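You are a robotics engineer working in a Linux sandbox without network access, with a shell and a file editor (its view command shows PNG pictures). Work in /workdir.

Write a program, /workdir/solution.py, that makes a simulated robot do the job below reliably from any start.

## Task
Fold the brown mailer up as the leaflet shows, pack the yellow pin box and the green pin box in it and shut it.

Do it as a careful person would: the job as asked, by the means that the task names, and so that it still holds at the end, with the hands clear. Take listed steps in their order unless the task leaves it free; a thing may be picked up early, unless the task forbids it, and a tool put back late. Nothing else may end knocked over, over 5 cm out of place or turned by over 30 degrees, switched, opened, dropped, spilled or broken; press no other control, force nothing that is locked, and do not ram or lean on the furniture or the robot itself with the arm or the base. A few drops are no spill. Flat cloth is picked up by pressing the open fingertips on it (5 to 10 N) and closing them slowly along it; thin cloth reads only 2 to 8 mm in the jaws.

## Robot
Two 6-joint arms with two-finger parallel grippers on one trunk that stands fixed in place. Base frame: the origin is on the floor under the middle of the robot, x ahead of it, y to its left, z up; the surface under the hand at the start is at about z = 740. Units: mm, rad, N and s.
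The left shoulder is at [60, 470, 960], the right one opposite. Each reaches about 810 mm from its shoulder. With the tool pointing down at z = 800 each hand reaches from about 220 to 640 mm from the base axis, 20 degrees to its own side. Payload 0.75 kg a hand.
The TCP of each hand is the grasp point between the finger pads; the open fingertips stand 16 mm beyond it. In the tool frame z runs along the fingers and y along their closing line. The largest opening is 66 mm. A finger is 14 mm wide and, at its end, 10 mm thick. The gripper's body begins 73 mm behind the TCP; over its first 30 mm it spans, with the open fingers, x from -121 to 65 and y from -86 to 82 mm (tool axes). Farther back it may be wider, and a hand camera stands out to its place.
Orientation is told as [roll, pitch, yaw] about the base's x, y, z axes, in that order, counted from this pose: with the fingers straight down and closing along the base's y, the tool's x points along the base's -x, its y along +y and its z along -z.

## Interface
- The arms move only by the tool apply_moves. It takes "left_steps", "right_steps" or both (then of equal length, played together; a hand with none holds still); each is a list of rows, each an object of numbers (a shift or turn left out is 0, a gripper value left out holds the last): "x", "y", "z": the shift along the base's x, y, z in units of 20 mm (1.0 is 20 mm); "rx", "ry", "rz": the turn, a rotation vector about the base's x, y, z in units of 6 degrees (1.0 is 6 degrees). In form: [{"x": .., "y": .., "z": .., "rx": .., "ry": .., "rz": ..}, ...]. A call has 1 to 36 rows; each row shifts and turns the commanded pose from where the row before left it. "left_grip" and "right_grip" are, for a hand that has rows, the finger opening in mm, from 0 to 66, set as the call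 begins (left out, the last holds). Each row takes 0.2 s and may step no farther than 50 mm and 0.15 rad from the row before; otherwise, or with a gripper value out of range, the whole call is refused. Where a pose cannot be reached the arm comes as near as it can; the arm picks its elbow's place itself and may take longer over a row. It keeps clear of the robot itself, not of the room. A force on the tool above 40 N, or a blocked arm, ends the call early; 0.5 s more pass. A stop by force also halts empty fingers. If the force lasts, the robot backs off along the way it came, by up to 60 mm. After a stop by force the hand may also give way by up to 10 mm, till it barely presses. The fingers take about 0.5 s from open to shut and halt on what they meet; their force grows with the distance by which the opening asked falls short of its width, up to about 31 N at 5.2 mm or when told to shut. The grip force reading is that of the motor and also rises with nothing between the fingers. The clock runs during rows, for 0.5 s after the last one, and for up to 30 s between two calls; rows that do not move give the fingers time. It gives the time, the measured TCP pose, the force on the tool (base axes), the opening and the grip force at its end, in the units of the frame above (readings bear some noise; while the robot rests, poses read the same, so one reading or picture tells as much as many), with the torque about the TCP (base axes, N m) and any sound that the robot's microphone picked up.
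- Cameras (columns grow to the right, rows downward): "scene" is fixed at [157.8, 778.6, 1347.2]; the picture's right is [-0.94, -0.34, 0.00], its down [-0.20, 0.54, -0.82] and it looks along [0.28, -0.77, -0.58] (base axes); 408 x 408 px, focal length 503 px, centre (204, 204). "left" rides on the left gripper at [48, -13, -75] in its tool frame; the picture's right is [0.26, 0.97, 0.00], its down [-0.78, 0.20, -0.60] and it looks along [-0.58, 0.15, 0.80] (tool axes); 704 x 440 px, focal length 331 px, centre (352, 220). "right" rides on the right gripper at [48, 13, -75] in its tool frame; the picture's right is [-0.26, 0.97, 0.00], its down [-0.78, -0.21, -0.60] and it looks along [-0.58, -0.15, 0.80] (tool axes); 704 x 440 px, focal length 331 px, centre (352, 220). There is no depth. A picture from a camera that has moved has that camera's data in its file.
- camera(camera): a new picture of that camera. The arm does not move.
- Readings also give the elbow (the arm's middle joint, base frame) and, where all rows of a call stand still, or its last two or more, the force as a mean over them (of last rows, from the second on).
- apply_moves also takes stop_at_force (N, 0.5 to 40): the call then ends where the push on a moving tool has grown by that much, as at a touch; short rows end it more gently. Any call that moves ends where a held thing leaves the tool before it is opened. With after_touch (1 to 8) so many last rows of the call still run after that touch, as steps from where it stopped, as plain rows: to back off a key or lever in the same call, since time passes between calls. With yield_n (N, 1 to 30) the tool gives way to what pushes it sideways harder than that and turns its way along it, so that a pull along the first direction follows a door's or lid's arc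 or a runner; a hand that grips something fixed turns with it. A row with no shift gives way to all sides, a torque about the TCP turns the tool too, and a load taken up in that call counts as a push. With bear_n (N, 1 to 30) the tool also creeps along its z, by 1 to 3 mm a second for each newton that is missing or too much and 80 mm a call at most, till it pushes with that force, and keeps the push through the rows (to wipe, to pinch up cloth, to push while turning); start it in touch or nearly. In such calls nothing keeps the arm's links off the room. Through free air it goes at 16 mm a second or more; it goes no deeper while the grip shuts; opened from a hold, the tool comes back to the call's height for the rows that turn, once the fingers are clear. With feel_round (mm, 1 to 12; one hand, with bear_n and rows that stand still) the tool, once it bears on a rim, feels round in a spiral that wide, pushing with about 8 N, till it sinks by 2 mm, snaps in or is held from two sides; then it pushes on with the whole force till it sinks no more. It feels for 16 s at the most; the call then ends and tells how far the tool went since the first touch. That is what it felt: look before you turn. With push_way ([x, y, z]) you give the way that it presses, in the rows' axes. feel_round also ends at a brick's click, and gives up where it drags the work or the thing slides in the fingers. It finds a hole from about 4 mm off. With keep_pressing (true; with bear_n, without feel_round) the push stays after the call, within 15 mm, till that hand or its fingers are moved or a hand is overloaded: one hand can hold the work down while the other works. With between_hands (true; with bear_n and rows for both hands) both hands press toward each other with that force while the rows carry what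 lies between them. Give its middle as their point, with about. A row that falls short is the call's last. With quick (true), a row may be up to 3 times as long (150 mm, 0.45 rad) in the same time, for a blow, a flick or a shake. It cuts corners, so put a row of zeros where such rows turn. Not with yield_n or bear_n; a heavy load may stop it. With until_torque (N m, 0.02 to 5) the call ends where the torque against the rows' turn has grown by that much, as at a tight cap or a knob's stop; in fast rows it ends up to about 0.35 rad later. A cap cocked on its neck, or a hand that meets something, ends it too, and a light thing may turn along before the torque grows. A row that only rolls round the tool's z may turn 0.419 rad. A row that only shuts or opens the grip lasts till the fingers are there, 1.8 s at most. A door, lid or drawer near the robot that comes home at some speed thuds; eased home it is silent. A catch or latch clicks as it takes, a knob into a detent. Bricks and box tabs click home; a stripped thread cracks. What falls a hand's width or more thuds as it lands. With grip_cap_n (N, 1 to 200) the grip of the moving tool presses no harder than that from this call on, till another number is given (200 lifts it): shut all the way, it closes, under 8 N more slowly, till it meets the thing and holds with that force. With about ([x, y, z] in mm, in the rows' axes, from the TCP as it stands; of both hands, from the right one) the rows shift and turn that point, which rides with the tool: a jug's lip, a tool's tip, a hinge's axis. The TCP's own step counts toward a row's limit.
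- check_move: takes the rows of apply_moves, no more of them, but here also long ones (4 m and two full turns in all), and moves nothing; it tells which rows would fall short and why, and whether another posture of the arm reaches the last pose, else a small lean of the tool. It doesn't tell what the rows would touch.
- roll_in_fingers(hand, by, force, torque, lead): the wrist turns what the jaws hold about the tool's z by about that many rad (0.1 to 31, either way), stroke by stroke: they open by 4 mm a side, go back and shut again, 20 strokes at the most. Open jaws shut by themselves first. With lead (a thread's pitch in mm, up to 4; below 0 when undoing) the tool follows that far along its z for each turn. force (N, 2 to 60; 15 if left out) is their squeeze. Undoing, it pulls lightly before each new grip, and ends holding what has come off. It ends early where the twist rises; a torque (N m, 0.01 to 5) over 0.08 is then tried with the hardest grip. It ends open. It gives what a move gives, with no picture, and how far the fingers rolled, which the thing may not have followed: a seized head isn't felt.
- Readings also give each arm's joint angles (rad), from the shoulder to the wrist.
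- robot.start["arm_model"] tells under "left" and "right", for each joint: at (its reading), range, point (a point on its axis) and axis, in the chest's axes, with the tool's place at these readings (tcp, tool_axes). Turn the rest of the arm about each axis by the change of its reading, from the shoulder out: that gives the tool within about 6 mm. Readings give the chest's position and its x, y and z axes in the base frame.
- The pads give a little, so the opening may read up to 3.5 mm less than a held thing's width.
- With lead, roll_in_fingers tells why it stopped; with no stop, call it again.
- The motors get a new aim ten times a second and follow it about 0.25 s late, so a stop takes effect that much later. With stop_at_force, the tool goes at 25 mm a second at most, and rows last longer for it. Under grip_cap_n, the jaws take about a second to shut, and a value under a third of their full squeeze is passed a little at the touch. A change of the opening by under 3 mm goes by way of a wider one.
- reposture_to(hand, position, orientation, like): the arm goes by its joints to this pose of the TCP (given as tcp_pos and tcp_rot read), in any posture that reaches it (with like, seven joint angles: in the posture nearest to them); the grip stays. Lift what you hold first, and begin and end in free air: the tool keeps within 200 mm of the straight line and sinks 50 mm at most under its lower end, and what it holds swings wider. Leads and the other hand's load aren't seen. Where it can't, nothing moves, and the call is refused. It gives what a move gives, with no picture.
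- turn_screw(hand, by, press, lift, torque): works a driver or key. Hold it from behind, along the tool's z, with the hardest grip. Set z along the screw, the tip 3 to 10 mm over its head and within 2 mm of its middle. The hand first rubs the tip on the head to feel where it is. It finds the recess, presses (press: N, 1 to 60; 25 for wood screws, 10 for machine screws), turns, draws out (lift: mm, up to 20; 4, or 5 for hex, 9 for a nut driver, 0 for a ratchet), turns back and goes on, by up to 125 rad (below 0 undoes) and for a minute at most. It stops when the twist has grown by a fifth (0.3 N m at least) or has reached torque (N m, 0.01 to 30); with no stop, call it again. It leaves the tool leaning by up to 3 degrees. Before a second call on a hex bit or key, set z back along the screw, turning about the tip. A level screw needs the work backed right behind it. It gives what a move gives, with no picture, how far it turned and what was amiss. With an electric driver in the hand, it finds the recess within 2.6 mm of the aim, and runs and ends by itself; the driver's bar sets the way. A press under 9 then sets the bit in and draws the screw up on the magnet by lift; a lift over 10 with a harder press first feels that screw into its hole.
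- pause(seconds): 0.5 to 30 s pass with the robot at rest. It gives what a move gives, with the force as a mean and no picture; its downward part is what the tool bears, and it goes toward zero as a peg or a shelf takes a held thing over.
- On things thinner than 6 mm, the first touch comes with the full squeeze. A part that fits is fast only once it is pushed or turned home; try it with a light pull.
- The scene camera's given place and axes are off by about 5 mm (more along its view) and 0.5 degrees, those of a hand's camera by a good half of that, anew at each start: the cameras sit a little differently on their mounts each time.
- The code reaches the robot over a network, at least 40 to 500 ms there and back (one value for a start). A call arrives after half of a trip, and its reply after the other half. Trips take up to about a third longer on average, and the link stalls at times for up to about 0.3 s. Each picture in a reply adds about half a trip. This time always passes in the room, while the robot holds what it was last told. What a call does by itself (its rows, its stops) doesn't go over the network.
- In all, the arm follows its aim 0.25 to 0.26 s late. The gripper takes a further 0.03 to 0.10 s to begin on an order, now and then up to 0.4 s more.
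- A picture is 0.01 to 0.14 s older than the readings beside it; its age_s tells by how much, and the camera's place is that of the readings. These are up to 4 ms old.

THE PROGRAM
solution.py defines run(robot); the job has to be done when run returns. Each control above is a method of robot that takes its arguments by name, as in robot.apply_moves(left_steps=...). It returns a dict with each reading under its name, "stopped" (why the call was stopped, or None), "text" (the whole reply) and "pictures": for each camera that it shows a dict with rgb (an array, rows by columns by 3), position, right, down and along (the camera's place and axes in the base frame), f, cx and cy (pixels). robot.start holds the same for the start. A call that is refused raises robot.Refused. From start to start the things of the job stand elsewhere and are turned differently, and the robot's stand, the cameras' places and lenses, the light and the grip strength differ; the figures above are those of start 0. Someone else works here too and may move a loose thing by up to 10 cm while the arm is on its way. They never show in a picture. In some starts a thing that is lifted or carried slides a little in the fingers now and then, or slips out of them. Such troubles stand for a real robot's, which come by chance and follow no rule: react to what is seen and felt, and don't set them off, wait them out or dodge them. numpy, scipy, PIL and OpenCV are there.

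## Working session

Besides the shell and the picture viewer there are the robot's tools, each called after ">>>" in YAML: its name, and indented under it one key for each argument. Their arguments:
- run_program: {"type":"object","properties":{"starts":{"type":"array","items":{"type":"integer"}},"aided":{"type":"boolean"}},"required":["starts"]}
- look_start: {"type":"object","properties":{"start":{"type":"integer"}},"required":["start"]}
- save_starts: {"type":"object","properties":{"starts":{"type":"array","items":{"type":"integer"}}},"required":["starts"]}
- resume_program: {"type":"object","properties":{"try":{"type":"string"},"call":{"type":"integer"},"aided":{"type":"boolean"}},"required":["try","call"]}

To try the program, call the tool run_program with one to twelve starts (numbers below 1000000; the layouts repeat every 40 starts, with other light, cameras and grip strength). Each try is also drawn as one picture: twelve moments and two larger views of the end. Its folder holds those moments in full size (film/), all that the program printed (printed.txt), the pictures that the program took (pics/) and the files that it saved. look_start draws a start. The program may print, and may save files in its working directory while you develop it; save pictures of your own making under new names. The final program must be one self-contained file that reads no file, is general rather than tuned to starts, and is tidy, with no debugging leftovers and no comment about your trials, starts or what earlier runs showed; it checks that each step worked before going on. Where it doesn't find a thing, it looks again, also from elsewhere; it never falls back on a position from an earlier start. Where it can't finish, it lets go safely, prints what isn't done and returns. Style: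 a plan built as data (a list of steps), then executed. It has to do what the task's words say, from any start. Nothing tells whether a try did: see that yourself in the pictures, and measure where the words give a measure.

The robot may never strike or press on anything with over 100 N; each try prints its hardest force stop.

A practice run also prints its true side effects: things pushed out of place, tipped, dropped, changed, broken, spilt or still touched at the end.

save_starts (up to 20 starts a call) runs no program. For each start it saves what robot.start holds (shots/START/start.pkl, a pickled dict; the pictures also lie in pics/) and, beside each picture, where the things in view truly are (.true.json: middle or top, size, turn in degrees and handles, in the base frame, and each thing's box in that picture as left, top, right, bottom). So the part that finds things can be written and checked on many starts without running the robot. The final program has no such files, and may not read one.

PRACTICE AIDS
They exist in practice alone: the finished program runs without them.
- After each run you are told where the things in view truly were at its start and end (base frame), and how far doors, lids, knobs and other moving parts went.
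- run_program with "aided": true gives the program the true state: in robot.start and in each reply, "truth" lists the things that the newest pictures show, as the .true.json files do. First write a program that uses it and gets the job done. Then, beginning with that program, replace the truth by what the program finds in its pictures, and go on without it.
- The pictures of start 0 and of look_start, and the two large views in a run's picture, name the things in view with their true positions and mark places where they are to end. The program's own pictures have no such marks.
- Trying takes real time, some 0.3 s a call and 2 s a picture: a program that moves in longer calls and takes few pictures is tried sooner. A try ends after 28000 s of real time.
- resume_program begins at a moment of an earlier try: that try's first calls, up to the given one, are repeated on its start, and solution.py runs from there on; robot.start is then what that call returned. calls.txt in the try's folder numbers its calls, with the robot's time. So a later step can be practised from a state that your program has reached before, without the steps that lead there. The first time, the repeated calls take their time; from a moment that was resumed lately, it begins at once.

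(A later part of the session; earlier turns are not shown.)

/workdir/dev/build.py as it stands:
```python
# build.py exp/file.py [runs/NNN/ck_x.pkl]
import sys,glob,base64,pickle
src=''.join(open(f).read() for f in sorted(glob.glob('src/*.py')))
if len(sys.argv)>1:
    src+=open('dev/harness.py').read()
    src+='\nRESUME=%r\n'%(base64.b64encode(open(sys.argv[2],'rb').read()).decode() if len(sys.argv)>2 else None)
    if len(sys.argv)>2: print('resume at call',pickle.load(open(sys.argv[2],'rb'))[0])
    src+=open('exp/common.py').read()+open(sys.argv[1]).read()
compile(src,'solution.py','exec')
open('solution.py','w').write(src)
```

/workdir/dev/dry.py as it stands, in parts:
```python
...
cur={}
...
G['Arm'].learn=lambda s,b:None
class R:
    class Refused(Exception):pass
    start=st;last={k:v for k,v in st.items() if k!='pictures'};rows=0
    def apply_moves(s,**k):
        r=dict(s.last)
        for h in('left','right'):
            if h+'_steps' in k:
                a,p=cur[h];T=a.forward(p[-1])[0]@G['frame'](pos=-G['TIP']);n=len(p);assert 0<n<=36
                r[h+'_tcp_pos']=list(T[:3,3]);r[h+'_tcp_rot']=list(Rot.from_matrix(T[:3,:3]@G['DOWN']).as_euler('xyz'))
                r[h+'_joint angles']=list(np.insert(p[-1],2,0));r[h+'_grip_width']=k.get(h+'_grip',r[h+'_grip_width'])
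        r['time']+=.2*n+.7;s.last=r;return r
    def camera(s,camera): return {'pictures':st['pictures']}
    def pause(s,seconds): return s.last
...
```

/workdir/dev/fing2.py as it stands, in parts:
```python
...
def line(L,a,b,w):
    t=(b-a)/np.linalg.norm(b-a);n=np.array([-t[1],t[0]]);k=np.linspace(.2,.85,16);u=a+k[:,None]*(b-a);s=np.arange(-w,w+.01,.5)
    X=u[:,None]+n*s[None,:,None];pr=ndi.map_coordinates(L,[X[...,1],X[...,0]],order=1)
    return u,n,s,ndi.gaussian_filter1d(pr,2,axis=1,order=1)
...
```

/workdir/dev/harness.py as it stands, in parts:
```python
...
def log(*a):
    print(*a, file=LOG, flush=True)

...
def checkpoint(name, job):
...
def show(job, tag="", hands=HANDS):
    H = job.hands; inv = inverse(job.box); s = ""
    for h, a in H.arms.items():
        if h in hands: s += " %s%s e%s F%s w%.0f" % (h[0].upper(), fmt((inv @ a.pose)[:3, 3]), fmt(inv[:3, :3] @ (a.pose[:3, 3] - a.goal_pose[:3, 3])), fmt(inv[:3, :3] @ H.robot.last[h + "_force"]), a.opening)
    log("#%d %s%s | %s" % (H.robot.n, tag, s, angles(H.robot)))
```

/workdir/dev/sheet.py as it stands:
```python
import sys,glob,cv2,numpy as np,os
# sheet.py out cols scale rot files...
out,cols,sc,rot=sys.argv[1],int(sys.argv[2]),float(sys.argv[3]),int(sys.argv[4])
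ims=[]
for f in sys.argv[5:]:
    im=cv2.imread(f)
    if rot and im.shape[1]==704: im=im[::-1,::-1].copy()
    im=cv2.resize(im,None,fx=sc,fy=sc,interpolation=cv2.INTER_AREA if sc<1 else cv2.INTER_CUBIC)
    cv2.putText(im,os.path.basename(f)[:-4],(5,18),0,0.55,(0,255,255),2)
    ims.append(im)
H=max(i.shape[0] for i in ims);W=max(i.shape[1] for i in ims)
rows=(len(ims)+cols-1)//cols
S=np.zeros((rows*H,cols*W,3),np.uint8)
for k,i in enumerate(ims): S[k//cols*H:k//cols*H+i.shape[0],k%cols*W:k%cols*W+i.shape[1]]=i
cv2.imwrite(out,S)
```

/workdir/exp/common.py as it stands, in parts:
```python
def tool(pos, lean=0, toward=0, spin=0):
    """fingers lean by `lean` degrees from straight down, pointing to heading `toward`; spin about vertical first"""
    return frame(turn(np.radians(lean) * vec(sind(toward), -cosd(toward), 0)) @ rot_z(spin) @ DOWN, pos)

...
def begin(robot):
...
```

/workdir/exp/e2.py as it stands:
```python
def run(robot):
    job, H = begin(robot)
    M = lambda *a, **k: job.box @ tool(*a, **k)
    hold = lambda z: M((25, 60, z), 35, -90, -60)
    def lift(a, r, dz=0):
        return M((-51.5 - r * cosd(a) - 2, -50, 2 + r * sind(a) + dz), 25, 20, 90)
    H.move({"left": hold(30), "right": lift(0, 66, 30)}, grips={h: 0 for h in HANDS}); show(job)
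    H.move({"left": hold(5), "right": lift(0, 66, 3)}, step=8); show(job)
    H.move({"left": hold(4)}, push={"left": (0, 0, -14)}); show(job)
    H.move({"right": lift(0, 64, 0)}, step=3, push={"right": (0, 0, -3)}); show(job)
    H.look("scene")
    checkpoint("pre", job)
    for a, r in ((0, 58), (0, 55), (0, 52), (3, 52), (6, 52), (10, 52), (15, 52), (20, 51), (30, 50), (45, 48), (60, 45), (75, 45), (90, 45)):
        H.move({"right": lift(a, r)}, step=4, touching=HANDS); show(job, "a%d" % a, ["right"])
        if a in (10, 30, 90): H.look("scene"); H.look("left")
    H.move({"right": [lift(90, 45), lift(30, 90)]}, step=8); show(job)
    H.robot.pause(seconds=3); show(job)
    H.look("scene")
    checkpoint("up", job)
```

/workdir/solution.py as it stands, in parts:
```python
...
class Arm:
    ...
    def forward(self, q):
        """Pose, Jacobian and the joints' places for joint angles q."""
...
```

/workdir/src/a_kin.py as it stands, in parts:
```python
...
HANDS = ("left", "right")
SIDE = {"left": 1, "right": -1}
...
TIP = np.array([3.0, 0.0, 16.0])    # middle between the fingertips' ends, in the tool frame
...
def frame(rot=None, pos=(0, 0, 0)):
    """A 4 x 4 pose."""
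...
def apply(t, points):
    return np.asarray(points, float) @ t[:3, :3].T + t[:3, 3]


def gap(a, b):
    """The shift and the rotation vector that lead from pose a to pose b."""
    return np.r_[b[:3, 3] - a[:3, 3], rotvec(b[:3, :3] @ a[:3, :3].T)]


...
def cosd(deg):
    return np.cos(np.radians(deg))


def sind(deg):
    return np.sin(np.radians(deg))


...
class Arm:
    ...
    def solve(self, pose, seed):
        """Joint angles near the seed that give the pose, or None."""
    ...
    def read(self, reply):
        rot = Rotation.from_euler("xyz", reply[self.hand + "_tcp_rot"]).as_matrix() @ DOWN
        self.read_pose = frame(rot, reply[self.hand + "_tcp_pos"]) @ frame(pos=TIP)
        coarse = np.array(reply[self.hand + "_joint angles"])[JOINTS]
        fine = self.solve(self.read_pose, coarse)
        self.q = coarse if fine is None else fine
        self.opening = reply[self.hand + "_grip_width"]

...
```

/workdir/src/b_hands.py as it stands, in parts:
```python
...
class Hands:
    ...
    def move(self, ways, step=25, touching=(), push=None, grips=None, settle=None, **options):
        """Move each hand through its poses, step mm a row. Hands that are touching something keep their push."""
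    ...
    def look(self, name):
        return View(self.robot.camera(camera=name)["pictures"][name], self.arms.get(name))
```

```bash
cd /workdir; cat > exp/e3.py <<'E'
def run(robot):
    job, H = begin(robot)
    rng = np.random.default_rng(0); out = []
    tcp = frame(pos=-TIP)
    for k in range(260):
        h = HANDS[k % 2]; g = SIDE[h]; a = H.arms[h]
        T = tool((rng.uniform(170, 290), g * rng.uniform(-60, 350), rng.uniform(745, 800)), rng.uniform(0, 60), -g * rng.uniform(-10, 130), -g * rng.uniform(-40, 150))
        q = a.solve(T, a.q)
        if q is None or (q < a.LOWER).any() or (q > a.UPPER).any(): continue
        step = gap(a.aim @ tcp, T @ tcp)
        row = dict(zip(("x", "y", "z", "rx", "ry", "rz"), map(float, np.r_[step[:3] / 20, np.degrees(step[3:]) / 6])))
        r = robot.check_move(**{h + "_steps": [row]})
        out.append((h, T, r["text"]))
    pickle.dump(out, open("out.pkl", "wb"))
E
python dev/build.py exp/e3.py runs/012_start38/ck_ready.pkl
cat > dev/shape.py <<'E'
# gripper surface points in the fingertip frame (dev only)
import numpy as np
def boxpts(x0,x1,y0,y1,s0,s1,d=6):
    g=np.stack(np.meshgrid(*[np.linspace(a,b,max(2,int(abs(b-a)/d)+1)) for a,b in((x0,x1),(y0,y1),(-s0,-s1))],indexing='ij'),-1)
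    m=np.zeros(g.shape[:3],bool);m[[0,-1]]=1;m[:,[0,-1]]=1;m[:,:,[0,-1]]=1
    return g[m]
def fingers(w):
    P=[]
    for s in np.r_[0:20:2,20:90:4]:
        x0=np.interp(s,[0,70,75,89],[-5,-34,-25,-25]);x1=np.interp(s,[0,50,66,75,89],[5,14,27,18,18])
        y0=min(.138*s,8);y1=np.interp(s,[0,22,50,68,89],[1.7,12.5,22,26,26])
        for g in(1,-1): P.append(boxpts(x0,x1,g*(w/2+y0),g*(w/2+y1),s,s,4))
    return np.vstack(P)
def body(hand):
    g=-1 if hand=='left' else 1
    return np.vstack([boxpts(-36,22,-80,80,89,120),boxpts(-38,14,-30,30,120,150),boxpts(-122,-65,-27,27,108,155),boxpts(-65,-35,-10,10,128,150),boxpts(20,62,g*13-13,g*13+13,85,110),boxpts(-35,35,-35,35,150,240,10)])
E
```

```text
resume at call 32
```

>>> resume_program:
  try: "runs/012_start38"
  call: 32

```text
start 38: the program ran to its end; ended at 94 s after 222 calls; force stops 0; side effects: none; picture: runs/014_start38/film.png
truly, at the start (base frame, mm): brown mailer middle [343.0, 13.0, 741.0], turned -92.0 degrees; yellow pin box middle [388.0, 283.0, 748.0], turned -130.0 degrees; brown mailer inside top [347.0, 12.0, 743.0], turned -92.0 degrees; green pin box middle [416.0, -288.0, 748.0], turned 139.0 degrees; brown mailer left outer wall middle [347.0, 133.0, 741.0], turned to -0.0 degrees (shut 90.0, open 0.0); brown mailer left wall top middle [348.0, 164.0, 741.0], turned to -0.0 degrees (shut 90.0, open 0.0); brown mailer left front ear middle [269.0, 127.0, 741.0], turned to -0.0 degrees (shut 90.0, open 0.0); brown mailer left inner wall middle [349.0, 194.0, 741.0], turned to -0.0 degrees (shut 90.0, open 0.0); brown mailer left back ear middle [424.0, 123.0, 741.0], turned to 0.0 degrees (shut 90.0, open 0.0); brown mailer front wall middle [265.0,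 15.0, 741.0], turned to 0.0 degrees (shut 90.0, open 0.0); brown mailer back wall middle [423.0, 10.0, 741.0], turned to -0.0 degrees (shut 90.0, open 0.0); brown mailer left lid wing middle [503.0, 110.0, 741.0], turned to 0.0 degrees (shut 90.0, open 0.0); brown mailer right wall top middle [339.0, -139.0, 741.0], turned to -0.0 degrees (shut 90.0, open 0.0); brown mailer right outer wall middle [340.0, -108.0, 741.0], turned to -0.0 degrees (shut 90.0, open 0.0); brown mailer right inner wall middle [338.0, -169.0, 741.0], turned to -0.0 degrees (shut 90.0, open 0.0); brown mailer right back ear middle [418.0, -102.0, 741.0], turned to 0.0 degrees (shut 90.0, open 0.0)
truly, at the end (base frame, mm): brown mailer middle [343.0, 13.0, 741.0], turned -92.0 degrees; yellow pin box middle [388.0, 283.0, 748.0], turned -130.0 degrees; brown mailer inside top [347.0, 12.0, 743.0], turned -92.0 degrees; green pin box middle [416.0, -288.0, 748.0], turned 139.0 degrees; brown mailer left inner wall middle [349.0, 194.0, 741.0], turned to -0.0 degrees (shut 90.0, open 0.0); brown mailer left wall top middle [348.0, 164.0, 741.0], turned to -0.0 degrees (shut 90.0, open 0.0); brown mailer right inner wall middle [338.0, -169.0, 741.0], turned to -0.0 degrees (shut 90.0, open 0.0); brown mailer right wall top middle [339.0, -139.0, 741.0], turned to -0.0 degrees (shut 90.0, open 0.0); brown mailer left outer wall middle [347.0, 133.0, 741.0], turned to -0.0 degrees (shut 90.0, open 0.0); brown mailer right outer wall middle [340.0, -108.0, 741.0], turned to -0.0 degrees (shut 90.0, open 0.0); brown mailer left back ear middle [424.0, 123.0, 741.0], turned to 0.0 degrees (shut 90.0, open 0.0); brown mailer right back ear middle [418.0, -102.0, 741.0], turned to 0.0 degrees (shut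 90.0, open 0.0); brown mailer left front ear middle [269.0, 127.0, 741.0], turned to -0.0 degrees (shut 90.0, open 0.0); brown mailer right lid wing middle [497.0, -94.0, 741.0], turned to 0.0 degrees (shut 90.0, open 0.0); brown mailer left lid wing middle [503.0, 110.0, 741.0], turned to 0.0 degrees (shut 90.0, open 0.0); brown mailer back wall middle [423.0, 10.0, 741.0], turned to -0.0 degrees (shut 90.0, open 0.0)
truly, parts that move: brown mailer left outer wall turns from 90 (shut) to 0 (open) degrees: -0 at the start, -0 to -0 on the way, -0 at the end; brown mailer left wall top turns from 90 (shut) to 0 (open) degrees: -0 at the start, -0 to -0 on the way, -0 at the end; brown mailer left front ear turns from 90 (shut) to 0 (open) degrees: -0 at the start, -0 to -0 on the way, -0 at the end; brown mailer left inner wall turns from 90 (shut) to 0 (open) degrees: -0 at the start, -0 to -0 on the way, -0 at the end; brown mailer left back ear turns from 90 (shut) to 0 (open) degrees: 0 at the start, 0 to 0 on the way, 0 at the end; brown mailer front wall turns from 90 (shut) to 0 (open) degrees: 0 at the start, 0 to 0 on the way, 0 at the end; brown mailer back wall turns from 90 (shut) to 0 (open) degrees: -0 at the start, -0 to -0 on the way, -0 at the end; brown mailer left lid wing turns from 90 (shut) to 0 (open) degrees: 0 at the start, 0 to 0 on the way, 0 at the end
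```

```bash
cd /workdir; cat > dev/shelf.py <<'E'
import sys,pickle,collections,re;sys.path.insert(0,'dev')
exec(open('src/a_kin.py').read());import shape
out=pickle.load(open('runs/014_start38/out.pkl','rb'))
print(collections.Counter(re.sub(r'[-\d.]+','#',t)[:130] for _,_,t in out).most_common(5))
D=[(apply(T,np.vstack([shape.fingers(0),shape.body(h)])),'body' in t,T) for h,T,t in out]
res=[]
for X in range(140,200,5):
  for Z1 in range(790,900,10):
    for Z0 in (600,750,770,790,810):
      res.append((sum((((P[:,0]<X)&(P[:,2]<Z1)&(P[:,2]>Z0)).any()!=b) for P,b,_ in D),X,Z1,Z0))
print(sorted(res)[:12],len(D),sum(b for _,b,_ in D))
_,X,Z1,Z0=min(res)
for P,b,T in D:
    m=(P[:,0]<X)&(P[:,2]<Z1)&(P[:,2]>Z0)
    if m.any()!=b: 
        d=np.maximum(P[:,0]-X,P[:,2]-Z1);print(b,P[d.argmin()].round(),d.min().round())
E
python dev/shelf.py
```

```text
[('every row is in reach', 122), ("right hand would fall short: row # (row #: the arm would meet the robot's body; short by # mm and # rad; no clear posture reaches ", 50), ("left hand would fall short: row # (row #: the arm would meet the robot's body; short by # mm and # rad; no clear posture reaches t", 40), ("left hand would fall short: row # (row #: the arm can't take that pose from this posture; short by # mm and # rad; no clear postur", 7), ("right hand would fall short: row # (row #: the arm can't take that pose from this posture; short by # mm and # rad; no clear postu", 3)]
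[(np.int64(18), 175, 820, 600), (np.int64(18), 175, 820, 750), (np.int64(18), 175, 820, 770), (np.int64(18), 175, 820, 790), (np.int64(19), 175, 820, 810), (np.int64(20), 180, 820, 600), (np.int64(20), 180, 820, 750), (np.int64(20), 180, 820, 770), (np.int64(20), 180, 820, 790), (np.int64(20), 180, 820, 810), (np.int64(22), 170, 820, 600), (np.int64(22), 170, 820, 750)] 222 90
True [ 182. -338.  829.] 9.0
True [176. 358. 820.] 1.0
True [ 178. -332.  825.] 5.0
False [150. 113. 794.] -25.0
False [ 141. -173.  788.] -32.0
False [172.  75. 817.] -3.0
False [ 130. -153.  786.] -34.0
False [ 119. -194.  767.] -53.0
True [181. 295. 779.] 6.0
False [133. 363. 778.] -42.0
False [133. 258. 776.] -42.0
False [ 56. 193. 759.] -61.0
True [ 161. -139.  826.] 6.0
False [173. 408. 817.] -2.0
True [ 175. -364.  823.] 3.0
True [157. -81. 823.] 3.0
False [ 98. 316. 754.] -66.0
False [152. 128. 798.] -22.0
```

```bash
cd /workdir; python - <<'E'
s=open('dev/dry.py').read()
s=s.replace("class R:",'''sys.path.insert(0,'/workdir/dev');import shape
from scipy.spatial import cKDTree
NOW={}
def cloud(a,q,w):
    T,J,pts=a.forward(q+a.offset);B=G['apply'](T,shape.body(a.hand));F=G['apply'](T,shape.fingers(w))
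    ring=np.array([[np.cos(t),np.sin(t)] for t in np.arange(0,6.28,.5)]);ax=J[3:,3];u=np.cross(ax,[0,0,1]);u/=np.linalg.norm(u);v=np.cross(ax,u)
    A=np.vstack([pts[4]-ax*s+32*ring@np.array([u,v]) for s in range(0,280,12)])
    return F,np.vstack([B,A])
def check(n,k,last):
    worst={}
    for i in range(max(len(cur[h][1]) for h in('left','right') if h+'_steps' in k)):
        for h in('left','right'):
            if h+'_steps' in k: NOW[h]=cloud(cur[h][0],cur[h][1][i],k.get(h+'_grip',last[h+'_grip_width']))
        for h in NOW:
            P=np.vstack(NOW[h])
            for name,d in(('shelf',np.maximum(P[:,0]-178,np.maximum(P[:,2]-828,792-P[:,2])).min()),('table',NOW[h][1][:,2].min()-740-5)):
                worst[h+' '+name]=min(worst.get(h+' '+name,99),d)
        if len(NOW)==2: worst['hands']=min(worst.get('hands',99),cKDTree(np.vstack(NOW['left'])).query(np.vstack(NOW['right']),distance_upper_bound=40)[0].min()-12)
    bad={k:round(v) for k,v in worst.items() if v<0}
    if bad:
        f=[x for x in traceback.extract_stack() if x.filename.endswith('solution.py')];print('WARN',bad,[(x.line[:90]) for x in f if x.name not in('move','play','_send','call','grip')][-1])
class R:''').replace("        r=dict(s.last)\n","        r=dict(s.last);check(0,k,r)\n")
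open('dev/dry.py','w').write(s)
E
sed -i 's/25, 20, 90)/15, 50, 50)/' exp/e2.py; python dev/build.py exp/e2.py runs/012_start38/ck_ready.pkl; python dev/dry.py 38
```

```text
resume at call 32
WARN {'left table': -18} H.move({"left": hold(30), "right": lift(0, 66, 30)}, grips={h: 0 for h in HANDS}); show(jo
WARN {'left table': -52, 'right shelf': -15} H.move({"left": hold(5), "right": lift(0, 66, 3)}, step=8); show(job)
WARN {'left table': -54, 'right shelf': -15} H.move({"left": hold(4)}, push={"left": (0, 0, -14)}); show(job)
WARN {'left table': -54, 'right shelf': -18} H.move({"right": lift(0, 64, 0)}, step=3, push={"right": (0, 0, -3)}); show(job)
WARN {'left table': -54, 'right shelf': -18} H.move({"right": lift(a, r)}, step=4, touching=HANDS); show(job, "a%d" % a, ["right"])
WARN {'left table': -54, 'right shelf': -15} H.move({"right": lift(a, r)}, step=4, touching=HANDS); show(job, "a%d" % a, ["right"])
WARN {'left table': -54, 'right shelf': -12} H.move({"right": lift(a, r)}, step=4, touching=HANDS); show(job, "a%d" % a, ["right"])
WARN {'left table': -54, 'right shelf': -12} H.move({"right": lift(a, r)}, step=4, touching=HANDS); show(job, "a%d" % a, ["right"])
WARN {'left table': -54, 'right shelf': -12} H.move({"right": lift(a, r)}, step=4, touching=HANDS); show(job, "a%d" % a, ["right"])
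WARN {'left table': -54, 'right shelf': -9} H.move({"right": lift(a, r)}, step=4, touching=HANDS); show(job, "a%d" % a, ["right"])
WARN {'left table': -54, 'right shelf': -7} H.move({"right": lift(a, r)}, step=4, touching=HANDS); show(job, "a%d" % a, ["right"])
WARN {'left table': -54, 'right shelf': -2} H.move({"right": lift(a, r)}, step=4, touching=HANDS); show(job, "a%d" % a, ["right"])
WARN {'left table': -54} H.move({"right": lift(a, r)}, step=4, touching=HANDS); show(job, "a%d" % a, ["right"])
WARN {'left table': -54} H.move({"right": lift(a, r)}, step=4, touching=HANDS); show(job, "a%d" % a, ["right"])
WARN {'left table': -54} H.move({"right": lift(a, r)}, step=4, touching=HANDS); show(job, "a%d" % a, ["right"])
WARN {'left table': -54} H.move({"right": lift(a, r)}, step=4, touching=HANDS); show(job, "a%d" % a, ["right"])
WARN {'left table': -54} H.move({"right": lift(a, r)}, step=4, touching=HANDS); show(job, "a%d" % a, ["right"])
WARN {'left table': -54} H.move({"right": [lift(90, 45), lift(30, 90)]}, step=8); show(job)
dry ok, time 23
```

```bash
cd /workdir; sed -i 's/pts\[4\]-ax\*s/pts[4]+ax*s/' dev/dry.py; python - <<'E'
s=open('dev/dry.py').read()
s=s.replace("print('WARN',bad,[(x.line[:90]) for x in f if x.name not in('move','play','_send','call','grip')][-1])","key=[(x.line[:70]) for x in f if x.name not in('move','play','_send','call','grip')][-1];W.setdefault(key,{}).update({k:min(v,W.get(key,{}).get(k,0)) for k,v in bad.items()})")
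s=s.replace("NOW={}","NOW={};W={}")+"for k,v in W.items(): print('WARN',v,k)\n"
open('dev/dry.py','w').write(s)
E
sed -i 's/15, 50, 50)/15, 80, 50)/' exp/e2.py; python dev/build.py exp/e2.py runs/012_start38/ck_ready.pkl; python dev/dry.py 38
```

```text
resume at call 32
dry ok, time 23
WARN {'right shelf': -10, 'right table': -14} H.move({"left": hold(5), "right": lift(0, 66, 3)}, step=8); show(job)
WARN {'right shelf': -10, 'right table': -14} H.move({"left": hold(4)}, push={"left": (0, 0, -14)}); show(job)
WARN {'right shelf': -12, 'right table': -18} H.move({"right": lift(0, 64, 0)}, step=3, push={"right": (0, 0, -3)});
WARN {'right shelf': -12, 'right table': -18, 'hands': -11} H.move({"right": lift(a, r)}, step=4, touching=HANDS); show(job, "a%d"
WARN {'hands': -11} H.move({"right": [lift(90, 45), lift(30, 90)]}, step=8); show(job)
```

```bash
cd /workdir; sed -i 's/ax=J\[3:,3\];/ax=G["unit"](pts[3]-pts[4]);/' dev/dry.py; python dev/dry.py 38; python - <<'E'
import pickle
st=pickle.load(open('/workdir/shots/38/start.pkl','rb'));print(st['arm_model']['right'])
E
```

```text
dry ok, time 23
WARN {'right shelf': -10} H.move({"left": hold(5), "right": lift(0, 66, 3)}, step=8); show(job)
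WARN {'right shelf': -10} H.move({"left": hold(4)}, push={"left": (0, 0, -14)}); show(job)
WARN {'right shelf': -12} H.move({"right": lift(0, 64, 0)}, step=3, push={"right": (0, 0, -3)});
WARN {'right shelf': -12} H.move({"right": lift(a, r)}, step=4, touching=HANDS); show(job, "a%d"
{'at': [0.90513, 0.28606, 0.0, 1.23412, -0.00017, 1.63293, 0.90391], 'range': [[-3.05433, 3.05433], [-1.81514, 1.22173], [0.0, 0.0], [0.03491, 3.10669], [-3.05433, 3.05433], [-1.8326, 2.19911], [-3.05433, 3.05433]], 'point': [[60.0, -470.0, -48.1], [60.0, -470.0, 0.0], [60.0, -470.0, 0.0], [147.6, -358.5, 271.0], [270.9, -201.4, 281.1], [332.6, -122.8, 286.2], [331.8, -123.8, 181.4]], 'axis': [[0.0, 0.0, 1.0], [-0.7866, 0.6175, 0.0], [0.0, 0.0, 0.0], [-0.7866, 0.6175, 0.0], [0.6167, 0.7855, 0.0506], [-0.7865, 0.6175, -0.0002], [-0.007, -0.0092, -0.9999]], 'slides': [False, False, False, False, False, False, False], 'tcp': [331.3, -124.7, 86.4], 'tool_axes': [[-1.0, -0.0004, 0.0062], [-0.0004, 1.0, -0.0092], [-0.0062, -0.0092, -0.9999]]}
```

```bash
cd /workdir; python - <<'E'
s=open('exp/e2.py').read()
s=s.replace('''    H.move({"left": hold(30)''','''    both = lambda x, z: {h: M((x, SIDE[h] * 110, z), 25, -90 * SIDE[h], -20 * SIDE[h]) for h in HANDS}
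    P = {h: (0, 0, -8) for h in HANDS}
    H.move(both(0, 10)); H.move(both(0, 4), step=4, push=P); show(job)
    H.move(both(22, 4), step=4, push=P); show(job)
    H.move(both(22, 30), step=8); show(job)
    job.box = job.box @ frame(pos=(22, 0, 0))
    H.move({"left": hold(30)''').replace("15, 80, 50)","15, 70, 60)")
open('exp/e2.py','w').write(s)
E
python dev/build.py exp/e2.py runs/012_start38/ck_ready.pkl; python dev/dry.py 38
```

```text
resume at call 32
dry ok, time 29
WARN {'right shelf': -1} H.move({"right": lift(0, 64, 0)}, step=3, push={"right": (0, 0, -3)});
WARN {'right shelf': -1} H.move({"right": lift(a, r)}, step=4, touching=HANDS); show(job, "a%d"
```

>>> resume_program:
  try: "runs/012_start38"
  call: 32
  aided: true

```text
start 38: the program crashed; ended at 52 s after 6 calls; force stops 0; side effects: pin mailer is still touched; picture: runs/015_start38/film.png
truly, at the start (base frame, mm): brown mailer middle [343.0, 13.0, 741.0], turned -92.0 degrees; yellow pin box middle [388.0, 283.0, 748.0], turned -130.0 degrees; brown mailer inside top [347.0, 12.0, 743.0], turned -92.0 degrees; green pin box middle [416.0, -288.0, 748.0], turned 139.0 degrees; brown mailer left outer wall middle [347.0, 133.0, 741.0], turned to -0.0 degrees (shut 90.0, open 0.0); brown mailer left wall top middle [348.0, 164.0, 741.0], turned to -0.0 degrees (shut 90.0, open 0.0); brown mailer left front ear middle [269.0, 127.0, 741.0], turned to -0.0 degrees (shut 90.0, open 0.0); brown mailer left inner wall middle [349.0, 194.0, 741.0], turned to -0.0 degrees (shut 90.0, open 0.0); brown mailer left back ear middle [424.0, 123.0, 741.0], turned to 0.0 degrees (shut 90.0, open 0.0); brown mailer front wall middle [265.0, 15.0, 741.0], turned to 0.0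 degrees (shut 90.0, open 0.0); brown mailer back wall middle [423.0, 10.0, 741.0], turned to -0.0 degrees (shut 90.0, open 0.0); brown mailer left lid wing middle [503.0, 110.0, 741.0], turned to 0.0 degrees (shut 90.0, open 0.0); brown mailer right wall top middle [339.0, -139.0, 741.0], turned to -0.0 degrees (shut 90.0, open 0.0); brown mailer right outer wall middle [340.0, -108.0, 741.0], turned to -0.0 degrees (shut 90.0, open 0.0); brown mailer right inner wall middle [338.0, -169.0, 741.0], turned to -0.0 degrees (shut 90.0, open 0.0); brown mailer right back ear middle [418.0, -102.0, 741.0], turned to 0.0 degrees (shut 90.0, open 0.0)
truly, at the end (base frame, mm): brown mailer middle [362.0, 13.0, 741.0], turned -92.0 degrees; yellow pin box middle [388.0, 283.0, 748.0], turned -130.0 degrees; brown mailer inside top [366.0, 13.0, 743.0], turned -92.0 degrees; green pin box middle [416.0, -288.0, 748.0], turned 139.0 degrees; brown mailer left outer wall middle [367.0, 134.0, 741.0], turned to 0.0 degrees (shut 90.0, open 0.0); brown mailer left back ear middle [444.0, 122.0, 742.0], turned to 0.0 degrees (shut 90.0, open 0.0); brown mailer front wall middle [284.0, 16.0, 742.0], turned to 0.1 degrees (shut 90.0, open 0.0); brown mailer right front ear middle [281.0, -97.0, 742.0], turned to 0.0 degrees (shut 90.0, open 0.0); brown mailer back wall middle [441.0, 10.0, 742.0], turned to 0.0 degrees (shut 90.0, open 0.0); brown mailer left wall top middle [368.0, 165.0, 742.0], turned to 0.2 degrees (shut 90.0, open 0.0); brown mailer left front ear middle [289.0, 128.0, 742.0], turned to 0.0 degrees (shut 90.0, open 0.0); brown mailer left inner wall middle [369.0, 195.0, 742.0], turned to -0.0 degrees (shut 90.0, open 0.0); brown mailer left lid wing middle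 [523.0, 109.0, 742.0], turned to 0.0 degrees (shut 90.0, open 0.0); brown mailer right outer wall middle [358.0, -108.0, 742.0], turned to 0.0 degrees (shut 90.0, open 0.0); brown mailer lid middle [519.0, 7.0, 742.0], turned to 0.0 degrees (shut 90.0, open 0.0); brown mailer right wall top middle [357.0, -139.0, 742.0], turned to 0.2 degrees (shut 90.0, open 0.0)
truly, parts that move: brown mailer left outer wall turns from 90 (shut) to 0 (open) degrees: -0 at the start, -0 to -0 on the way, 0 at the end; brown mailer left wall top turns from 90 (shut) to 0 (open) degrees: -0 at the start, -0 to 0.2 on the way, 0.2 at the end; brown mailer left front ear turns from 90 (shut) to 0 (open) degrees: -0 at the start, -0 to -0 on the way, 0 at the end; brown mailer left inner wall turns from 90 (shut) to 0 (open) degrees: -0 at the start, -0 to -0 on the way, -0 at the end; brown mailer left back ear turns from 90 (shut) to 0 (open) degrees: 0 at the start, 0 to 0 on the way, 0 at the end; brown mailer front wall turns from 90 (shut) to 0 (open) degrees: 0 at the start, 0 to 0.1 on the way, 0.1 at the end; brown mailer back wall turns from 90 (shut) to 0 (open) degrees: -0 at the start, -0 to -0 on the way, 0 at the end; brown mailer left lid wing turns from 90 (shut) to 0 (open) degrees: 0 at the start, 0 to 0 on the way, 0 at the end
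Traceback (most recent call last):
  File "solution.py", line 638, in run
    H.move({"left": hold(5), "right": lift(0, 66, 3)}, step=8); show(job)
    ~~~~~~^^^^^^^^^^^^^^^^^^^^^^^^^^^^^^^^^^^^^^^^^^^^^^^^^^^^
  File "solution.py", line 288, in move
    self.play(self.trace(ways, step), free, grips, **options)
    ~~~~~~~~~^^^^^^^^^^^^^^^^^^^^^^^^^^^^^^^^^^^^^^^^^^^^^^^^
  File "solution.py", line 277, in play
    self._send({hand: path[part] for hand, path in paths.items()}, free, **options)
    ~~~~~~~~~~^^^^^^^^^^^^^^^^^^^^^^^^^^^^^^^^^^^^^^^^^^^^^^^^^^^^^^^^^^^^^^^^^^^^^
  File "solution.py", line 249, in _send
    raise Trouble(short[0] + ": " + self.reply[short[0]])
<run_path>.Trouble: right hand out of reach, approached as far as the arm can: row 4 (row 4: the arm would meet the robot's body; short by 5.0 mm and 0.0 rad)
```

```bash
cd /workdir; sed -i 's/P\[:,0\]-178,np.maximum(P\[:,2\]-828/P[:,0]-188,np.maximum(P[:,2]-838/' dev/dry.py
cat >> exp/common.py <<'E'
def run(robot):
    try:
        main(robot)
    except Trouble as e:
        import traceback
        log("TROUBLE", e); print("TROUBLE", e, [x.line[:80] for x in traceback.extract_tb(e.__traceback__)][1])

E
cat > exp/e2.py <<'E'
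def main(robot):
    job, H = begin(robot)
    M = lambda *a, **k: job.box @ tool(*a, **k)
    hold = lambda z: M((0, 60, z), 35, -90, -60)
    def lift(a, r, dz=0):
        return M((68, -89.8 - r * cosd(a) - 2, 1 + r * sind(a) + dz), 35, 90, 90)
    H.move({"left": hold(30), "right": lift(0, 58, 30)}, grips={h: 0 for h in HANDS}); show(job)
    H.move({"left": hold(6), "right": lift(0, 58, 4)}, step=8); show(job)
    H.move({"left": hold(5)}, push={"left": (0, 0, -14)}); show(job)
    H.move({"right": lift(0, 56, 0)}, step=3, push={"right": (0, 0, -3)}); show(job)
    H.look("scene"); H.look("right")
    checkpoint("pre", job)
    for a, r in ((0, 51), (0, 48), (0, 45), (3, 45), (6, 45), (10, 45), (15, 45), (20, 44), (30, 43), (45, 40), (60, 38), (75, 38), (90, 38)):
        H.move({"right": lift(a, r)}, step=4, touching=HANDS); show(job, "a%d" % a, ["right"])
        if a in (10, 30, 90): H.look("right")
    H.move({"right": [lift(90, 38), lift(30, 90)]}, step=8); show(job)
    H.robot.pause(seconds=3); show(job)
    H.look("right")
    checkpoint("up", job)
E
sed -i 's/35, 90, 90)/35, 90, 0)/' exp/e2.py
python dev/build.py exp/e2.py runs/012_start38/ck_ready.pkl; python dev/dry.py 38
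```

```text
resume at call 32
dry ok, time 22
```

>>> resume_program:
  try: "runs/012_start38"
  call: 32
  aided: true

```text
start 38: the program ran to its end; ended at 72 s after 25 calls; force stops 0; side effects: pin mailer is still touched; picture: runs/016_start38/film.png
truly, at the start (base frame, mm): brown mailer middle [343.0, 13.0, 741.0], turned -92.0 degrees; yellow pin box middle [388.0, 283.0, 748.0], turned -130.0 degrees; brown mailer inside top [347.0, 12.0, 743.0], turned -92.0 degrees; green pin box middle [416.0, -288.0, 748.0], turned 139.0 degrees; brown mailer left outer wall middle [347.0, 133.0, 741.0], turned to -0.0 degrees (shut 90.0, open 0.0); brown mailer left wall top middle [348.0, 164.0, 741.0], turned to -0.0 degrees (shut 90.0, open 0.0); brown mailer left front ear middle [269.0, 127.0, 741.0], turned to -0.0 degrees (shut 90.0, open 0.0); brown mailer left inner wall middle [349.0, 194.0, 741.0], turned to -0.0 degrees (shut 90.0, open 0.0); brown mailer left back ear middle [424.0, 123.0, 741.0], turned to 0.0 degrees (shut 90.0, open 0.0); brown mailer front wall middle [265.0, 15.0, 741.0], turned to 0.0 degrees (shut 90.0, open 0.0); brown mailer back wall middle [423.0, 10.0, 741.0], turned to -0.0 degrees (shut 90.0, open 0.0); brown mailer left lid wing middle [503.0, 110.0, 741.0], turned to 0.0 degrees (shut 90.0, open 0.0); brown mailer right wall top middle [339.0, -139.0, 741.0], turned to -0.0 degrees (shut 90.0, open 0.0); brown mailer right outer wall middle [340.0, -108.0, 741.0], turned to -0.0 degrees (shut 90.0, open 0.0); brown mailer right inner wall middle [338.0, -169.0, 741.0], turned to -0.0 degrees (shut 90.0, open 0.0); brown mailer right back ear middle [418.0, -102.0, 741.0], turned to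 0.0 degrees (shut 90.0, open 0.0)
truly, at the end (base frame, mm): brown mailer middle [344.0, 12.0, 741.0], turned -92.0 degrees; yellow pin box middle [388.0, 283.0, 748.0], turned -130.0 degrees; brown mailer inside top [348.0, 12.0, 743.0], turned -92.0 degrees; green pin box middle [416.0, -288.0, 748.0], turned 139.0 degrees; brown mailer left outer wall middle [348.0, 133.0, 741.0], turned to 0.0 degrees (shut 90.0, open 0.0); brown mailer left wall top middle [348.0, 164.0, 742.0], turned to -0.0 degrees (shut 90.0, open 0.0); brown mailer right back ear middle [418.0, -103.0, 742.0], turned to -0.0 degrees (shut 90.0, open 0.0); brown mailer left back ear middle [425.0, 122.0, 741.0], turned to 0.0 degrees (shut 90.0, open 0.0); brown mailer right inner wall middle [339.0, -170.0, 742.0], turned to -0.0 degrees (shut 90.0, open 0.0); brown mailer right wall top middle [340.0, -140.0, 742.0], turned to -0.0 degrees (shut 90.0, open 0.0); brown mailer left front ear middle [270.0, 126.0, 742.0], turned to 0.0 degrees (shut 90.0, open 0.0); brown mailer back wall middle [423.0, 10.0, 741.0], turned to 0.0 degrees (shut 90.0, open 0.0); brown mailer right outer wall middle [341.0, -109.0, 741.0], turned to -0.0 degrees (shut 90.0, open 0.0); brown mailer front wall middle [265.0, 14.0, 742.0], turned to 0.0 degrees (shut 90.0, open 0.0); brown mailer left inner wall middle [349.0, 194.0, 742.0], turned to -0.0 degrees (shut 90.0, open 0.0); brown mailer right lid wing middle [498.0, -95.0, 742.0], turned to -0.0 degrees (shut 90.0, open 0.0)
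truly, parts that move: brown mailer left outer wall turns from 90 (shut) to 0 (open) degrees: -0 at the start, -0 to -0 on the way, 0 at the end; brown mailer left wall top turns from 90 (shut) to 0 (open) degrees: -0 at the start, -0 to -0 on the way, -0 at the end; brown mailer left front ear turns from 90 (shut) to 0 (open) degrees: -0 at the start, -0 to -0 on the way, 0 at the end; brown mailer left inner wall turns from 90 (shut) to 0 (open) degrees: -0 at the start, -0 to -0 on the way, -0 at the end; brown mailer left back ear turns from 90 (shut) to 0 (open) degrees: 0 at the start, 0 to 0 on the way, 0 at the end; brown mailer front wall turns from 90 (shut) to 0 (open) degrees: 0 at the start, 0 to 0 on the way, 0 at the end; brown mailer back wall turns from 90 (shut) to 0 (open) degrees: -0 at the start, -0 to -0 on the way, 0 at the end; brown mailer left lid wing turns from 90 (shut) to 0 (open) degrees: 0 at the start, 0 to 0 on the way, 0 at the end
```

```bash
cd /workdir; R=$(ls -d runs/* | tail -1); cat $R/log.txt; python dev/sheet.py dev/s.png 3 0.6 1 $(ls $R/pics/*.png | grep -v 000_)
```

```text
#33  L(0,60,30) e(0,0,-0) F(-10,8,5) w0 R(69,-150,33) e(1,0,2) F(-12,-7,6) w0 | M=(343,13,741)/-92/0
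#34  L(1,59,7) e(1,-1,1) F(-8,5,6) w0 R(69,-150,6) e(1,0,1) F(-9,-7,7) w0 | M=(343,13,741)/-92/0
#35  L(1,59,5) e(1,-1,0) F(-8,6,16) w0 R(70,-150,6) e(2,0,1) F(-8,-6,8) w0 | M=(343,13,741)/-92/0
#36  L(1,59,5) e(1,-1,0) F(-8,6,16) w0 R(69,-149,3) e(1,-1,2) F(-13,-13,13) w0 | M=(343,13,741)/-92/0
== checkpoint pre call 38 time 48.3
#39 a0 R(71,-145,3) e(3,-2,2) F(-12,-12,12) w0 | M=(343,12,741)/-92/0
#40 a0 R(72,-143,3) e(4,-3,2) F(-12,-15,12) w0 | M=(343,12,741)/-92/0
#41 a0 R(72,-140,3) e(4,-3,2) F(-9,-12,10) w0 | M=(344,12,741)/-92/0
#42 a3 R(69,-137,3) e(1,0,-0) F(13,6,-8) w0 | M=(344,12,741)/-92/0
#43 a6 R(66,-136,3) e(-2,0,-3) F(12,8,-11) w0 | M=(344,12,741)/-92/0
#44 a10 R(66,-137,5) e(-2,-1,-4) F(8,6,-11) w0 | M=(344,12,741)/-92/0
#46 a15 R(67,-136,9) e(-1,-1,-4) F(-1,-1,-9) w0 | M=(344,12,741)/-92/0
#47 a20 R(70,-132,14) e(2,1,-2) F(-1,-2,-9) w0 | M=(344,12,741)/-92/0
#48 a30 R(69,-129,20) e(1,0,-3) F(-2,-1,-10) w0 | M=(344,12,741)/-92/0
#50 a45 R(68,-120,27) e(0,0,-2) F(-2,-2,-9) w0 | M=(344,12,741)/-92/0
#51 a60 R(68,-112,32) e(0,-1,-2) F(-11,-9,4) w0 | M=(344,12,741)/-92/0
#52 a75 R(68,-101,38) e(0,1,-0) F(-11,-11,5) w0 | M=(344,12,741)/-92/0
#53 a90 R(69,-92,39) e(1,0,-0) F(-11,-12,4) w0 | M=(344,12,741)/-92/0
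#55  L(2,58,5) e(2,-2,0) F(-5,5,15) w0 R(68,-169,45) e(0,1,-1) F(12,9,-10) w0 | M=(344,12,741)/-92/0
#56  L(2,58,5) e(2,-2,0) F(-5,4,15) w0 R(68,-169,45) e(0,1,-1) F(9,8,-9) w0 | M=(344,12,741)/-92/0
== checkpoint up call 57 time 71.3
```

View /workdir/dev/s.png

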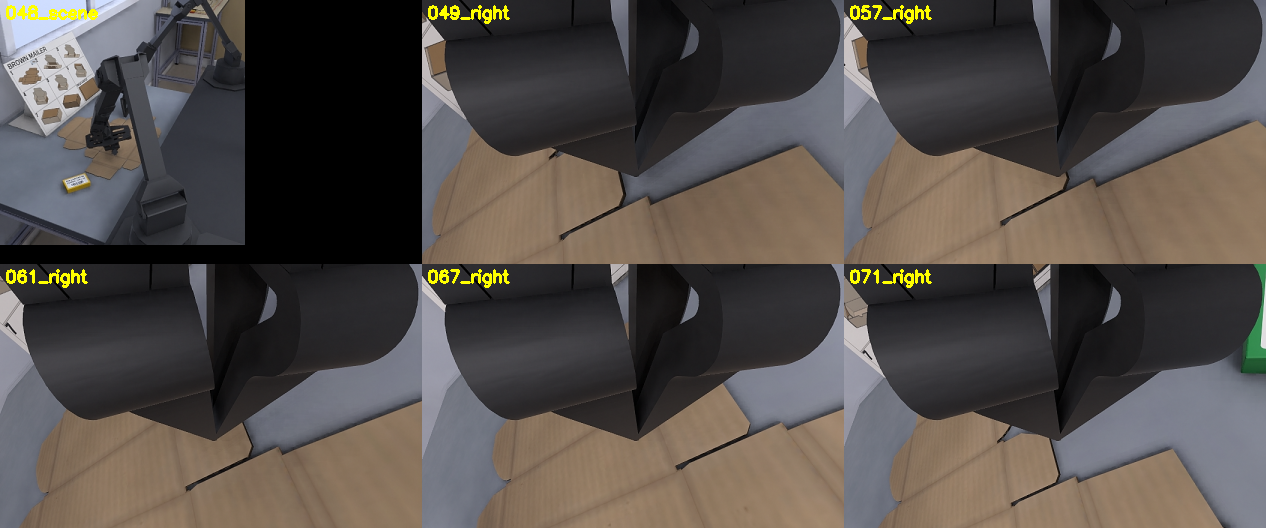

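```bash
cd /workdir; cat > exp/e2.py <<'E'
def main(robot):
    job, H = begin(robot)
    M = lambda *a, **k: job.box @ tool(*a, **k)
    def lift(a, r, dz=0):
        return M((68, -89.8 - r * cosd(a) - 2, 2.5 + r * sind(a) + dz), 35, 90, 0)
    for r in (50, 47, 44, 41, 38):
        H.move({"right": lift(0, r)}, step=3, push={"right": (0, 0, -2)}); show(job, "r%d" % r, ["right"])
    H.look("right")
    for a, r in ((3, 39), (6, 39), (10, 39), (15, 39), (20, 39), (30, 39), (45, 38), (60, 38), (75, 38), (90, 38)):
        H.move({"right": lift(a, r)}, step=4, touching=HANDS); show(job, "a%d" % a, ["right"])
        if a in (10, 30, 90): H.look("right")
    H.move({"right": [lift(90, 38), lift(30, 90)]}, step=8); show(job)
    H.robot.pause(seconds=3); show(job)
    H.look("right")
    checkpoint("up", job)
E
cat > dev/last.sh <<'E'
R=$(ls -d runs/* | tail -1); cat $R/log.txt
[ -n "$1" ] && python dev/sheet.py dev/s.png ${2:-3} $1 1 $(ls $R/pics/*.png | grep -v 000_ | tail -${3:-12})
E
python dev/build.py exp/e2.py runs/016_start38/ck_pre.pkl; python dev/dry.py 38
```

```text
resume at call 38
dry ok, time 19
```

>>> resume_program:
  try: "runs/016_start38"
  call: 38
  aided: true

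```text
start 38: the program ran to its end; ended at 74 s after 22 calls; force stops 0; side effects: pin mailer is still touched; picture: runs/017_start38/film.png
truly, at the start (base frame, mm): brown mailer middle [343.0, 13.0, 741.0], turned -92.0 degrees; yellow pin box middle [388.0, 283.0, 748.0], turned -130.0 degrees; brown mailer inside top [347.0, 12.0, 743.0], turned -92.0 degrees; green pin box middle [416.0, -288.0, 748.0], turned 139.0 degrees; brown mailer left outer wall middle [347.0, 133.0, 741.0], turned to -0.0 degrees (shut 90.0, open 0.0); brown mailer left wall top middle [348.0, 164.0, 741.0], turned to -0.0 degrees (shut 90.0, open 0.0); brown mailer left front ear middle [269.0, 127.0, 741.0], turned to -0.0 degrees (shut 90.0, open 0.0); brown mailer left inner wall middle [349.0, 194.0, 741.0], turned to -0.0 degrees (shut 90.0, open 0.0); brown mailer left back ear middle [424.0, 123.0, 741.0], turned to 0.0 degrees (shut 90.0, open 0.0); brown mailer front wall middle [265.0, 15.0, 741.0], turned to 0.0 degrees (shut 90.0, open 0.0); brown mailer back wall middle [423.0, 10.0, 741.0], turned to -0.0 degrees (shut 90.0, open 0.0); brown mailer left lid wing middle [503.0, 110.0, 741.0], turned to 0.0 degrees (shut 90.0, open 0.0); brown mailer right wall top middle [339.0, -139.0, 741.0], turned to -0.0 degrees (shut 90.0, open 0.0); brown mailer right outer wall middle [340.0, -108.0, 741.0], turned to -0.0 degrees (shut 90.0, open 0.0); brown mailer right inner wall middle [338.0, -169.0, 741.0], turned to -0.0 degrees (shut 90.0, open 0.0); brown mailer right back ear middle [418.0, -102.0, 741.0], turned to 0.0 degrees (shut 90.0, open 0.0)
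truly, at the end (base frame, mm): brown mailer middle [344.0, 12.0, 741.0], turned -92.0 degrees; yellow pin box middle [388.0, 283.0, 748.0], turned -130.0 degrees; brown mailer inside top [348.0, 12.0, 743.0], turned -92.0 degrees; green pin box middle [416.0, -288.0, 748.0], turned 139.0 degrees; brown mailer left outer wall middle [348.0, 133.0, 741.0], turned to 0.0 degrees (shut 90.0, open 0.0); brown mailer left wall top middle [348.0, 164.0, 742.0], turned to -0.0 degrees (shut 90.0, open 0.0); brown mailer left back ear middle [425.0, 122.0, 742.0], turned to 0.0 degrees (shut 90.0, open 0.0); brown mailer right back ear middle [419.0, -103.0, 742.0], turned to -0.0 degrees (shut 90.0, open 0.0); brown mailer right inner wall middle [339.0, -170.0, 742.0], turned to -0.0 degrees (shut 90.0, open 0.0); brown mailer right wall top middle [340.0, -140.0, 742.0], turned to -0.0 degrees (shut 90.0, open 0.0); brown mailer left front ear middle [270.0, 126.0, 742.0], turned to 0.0 degrees (shut 90.0, open 0.0); brown mailer back wall middle [423.0, 10.0, 741.0], turned to 0.0 degrees (shut 90.0, open 0.0); brown mailer right outer wall middle [341.0, -109.0, 741.0], turned to -0.0 degrees (shut 90.0, open 0.0); brown mailer front wall middle [265.0, 14.0, 742.0], turned to 0.0 degrees (shut 90.0, open 0.0); brown mailer left inner wall middle [349.0, 194.0, 742.0], turned to -0.0 degrees (shut 90.0, open 0.0); brown mailer right lid wing middle [498.0, -94.0, 742.0], turned to -0.0 degrees (shut 90.0, open 0.0)
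truly, parts that move: brown mailer left outer wall turns from 90 (shut) to 0 (open) degrees: -0 at the start, -0 to -0 on the way, 0 at the end; brown mailer left wall top turns from 90 (shut) to 0 (open) degrees: -0 at the start, -0 to -0 on the way, -0 at the end; brown mailer left front ear turns from 90 (shut) to 0 (open) degrees: -0 at the start, -0 to -0 on the way, 0 at the end; brown mailer left inner wall turns from 90 (shut) to 0 (open) degrees: -0 at the start, -0 to -0 on the way, -0 at the end; brown mailer left back ear turns from 90 (shut) to 0 (open) degrees: 0 at the start, 0 to 0 on the way, 0 at the end; brown mailer front wall turns from 90 (shut) to 0 (open) degrees: 0 at the start, 0 to 0 on the way, 0 at the end; brown mailer back wall turns from 90 (shut) to 0 (open) degrees: -0 at the start, -0 to -0 on the way, 0 at the end; brown mailer left lid wing turns from 90 (shut) to 0 (open) degrees: 0 at the start, 0 to 0 on the way, 0 at the end
```

```bash
cd /workdir; cat runs/016_start38/calls.txt | head -12; sh dev/last.sh 0.6
```

```text
1 1.5 s apply_moves
2 1.8 s camera
3 2.1 s camera
4 5.6 s apply_moves
5 5.7 s camera
6 6.1 s camera
7 8.5 s apply_moves
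8 8.7 s camera
9 9.1 s camera
10 12.4 s apply_moves
11 12.6 s camera
12 13.0 s camera
#39 r50 R(71,-144,3) e(3,-2,0) F(-11,-15,12) w0 | M=(343,12,741)/-92/0
#40 r47 R(71,-143,3) e(3,-4,0) F(-12,-15,11) w0 | M=(343,12,741)/-92/0
#41 r44 R(71,-139,3) e(3,-3,0) F(-9,-11,10) w0 | M=(344,12,741)/-92/0
#42 r41 R(72,-137,3) e(4,-4,0) F(-11,-14,12) w0 | M=(344,12,741)/-92/0
#43 r38 R(72,-135,3) e(4,-5,0) F(-14,-18,14) w0 | M=(344,12,741)/-92/0
#45 a3 R(71,-134,4) e(3,-3,-1) F(10,5,-8) w0 | M=(344,12,741)/-92/0
#46 a6 R(70,-133,4) e(2,-3,-2) F(7,4,-10) w0 | M=(344,12,741)/-92/0
#47 a10 R(67,-132,6) e(-1,-1,-4) F(7,5,-12) w0 | M=(344,12,741)/-92/0
#49 a15 R(67,-130,8) e(-1,-1,-5) F(-2,-1,-9) w0 | M=(344,12,741)/-92/0
#50 a20 R(68,-129,13) e(0,0,-3) F(-2,-1,-9) w0 | M=(344,12,741)/-92/0
#51 a30 R(69,-126,18) e(1,-1,-4) F(-2,-2,-10) w0 | M=(344,12,741)/-92/0
#53 a45 R(68,-119,26) e(0,0,-4) F(-2,-3,-9) w0 | M=(344,12,741)/-92/0
#54 a60 R(69,-111,32) e(1,0,-3) F(-1,-1,-10) w0 | M=(344,12,741)/-92/0
#55 a75 R(68,-101,38) e(0,1,-2) F(-11,-11,4) w0 | M=(344,12,741)/-92/0
#56 a90 R(67,-90,41) e(-1,1,0) F(-8,-8,6) w0 | M=(344,12,741)/-92/0
#58  L(2,58,5) e(2,-2,0) F(-5,5,16) w0 R(67,-170,46) e(-1,0,-2) F(12,9,-10) w0 | M=(344,12,741)/-92/0
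#59  L(2,58,5) e(2,-2,0) F(-4,4,16) w0 R(67,-170,46) e(-1,0,-2) F(10,8,-10) w0 | M=(344,12,741)/-92/0
== checkpoint up call 60 time 73.5
```

```bash
cd /workdir; python - <<'E'
import cv2,glob,numpy as np
fs=sorted(glob.glob('runs/016_start38/pics/*right.png'))[-5:-4]+sorted(glob.glob('runs/017_start38/pics/*right.png'))[-5:-3]
print(fs)
ims=[cv2.resize(cv2.imread(f)[::-1,::-1][240:360,300:420],None,fx=4,fy=4,interpolation=cv2.INTER_CUBIC) for f in fs]
cv2.imwrite('dev/s.png',(255*(np.hstack(ims)/255)**.7).astype('u1'))
E
```

```text
['runs/016_start38/pics/049_right.png', 'runs/017_start38/pics/057_right.png', 'runs/017_start38/pics/062_right.png']
```

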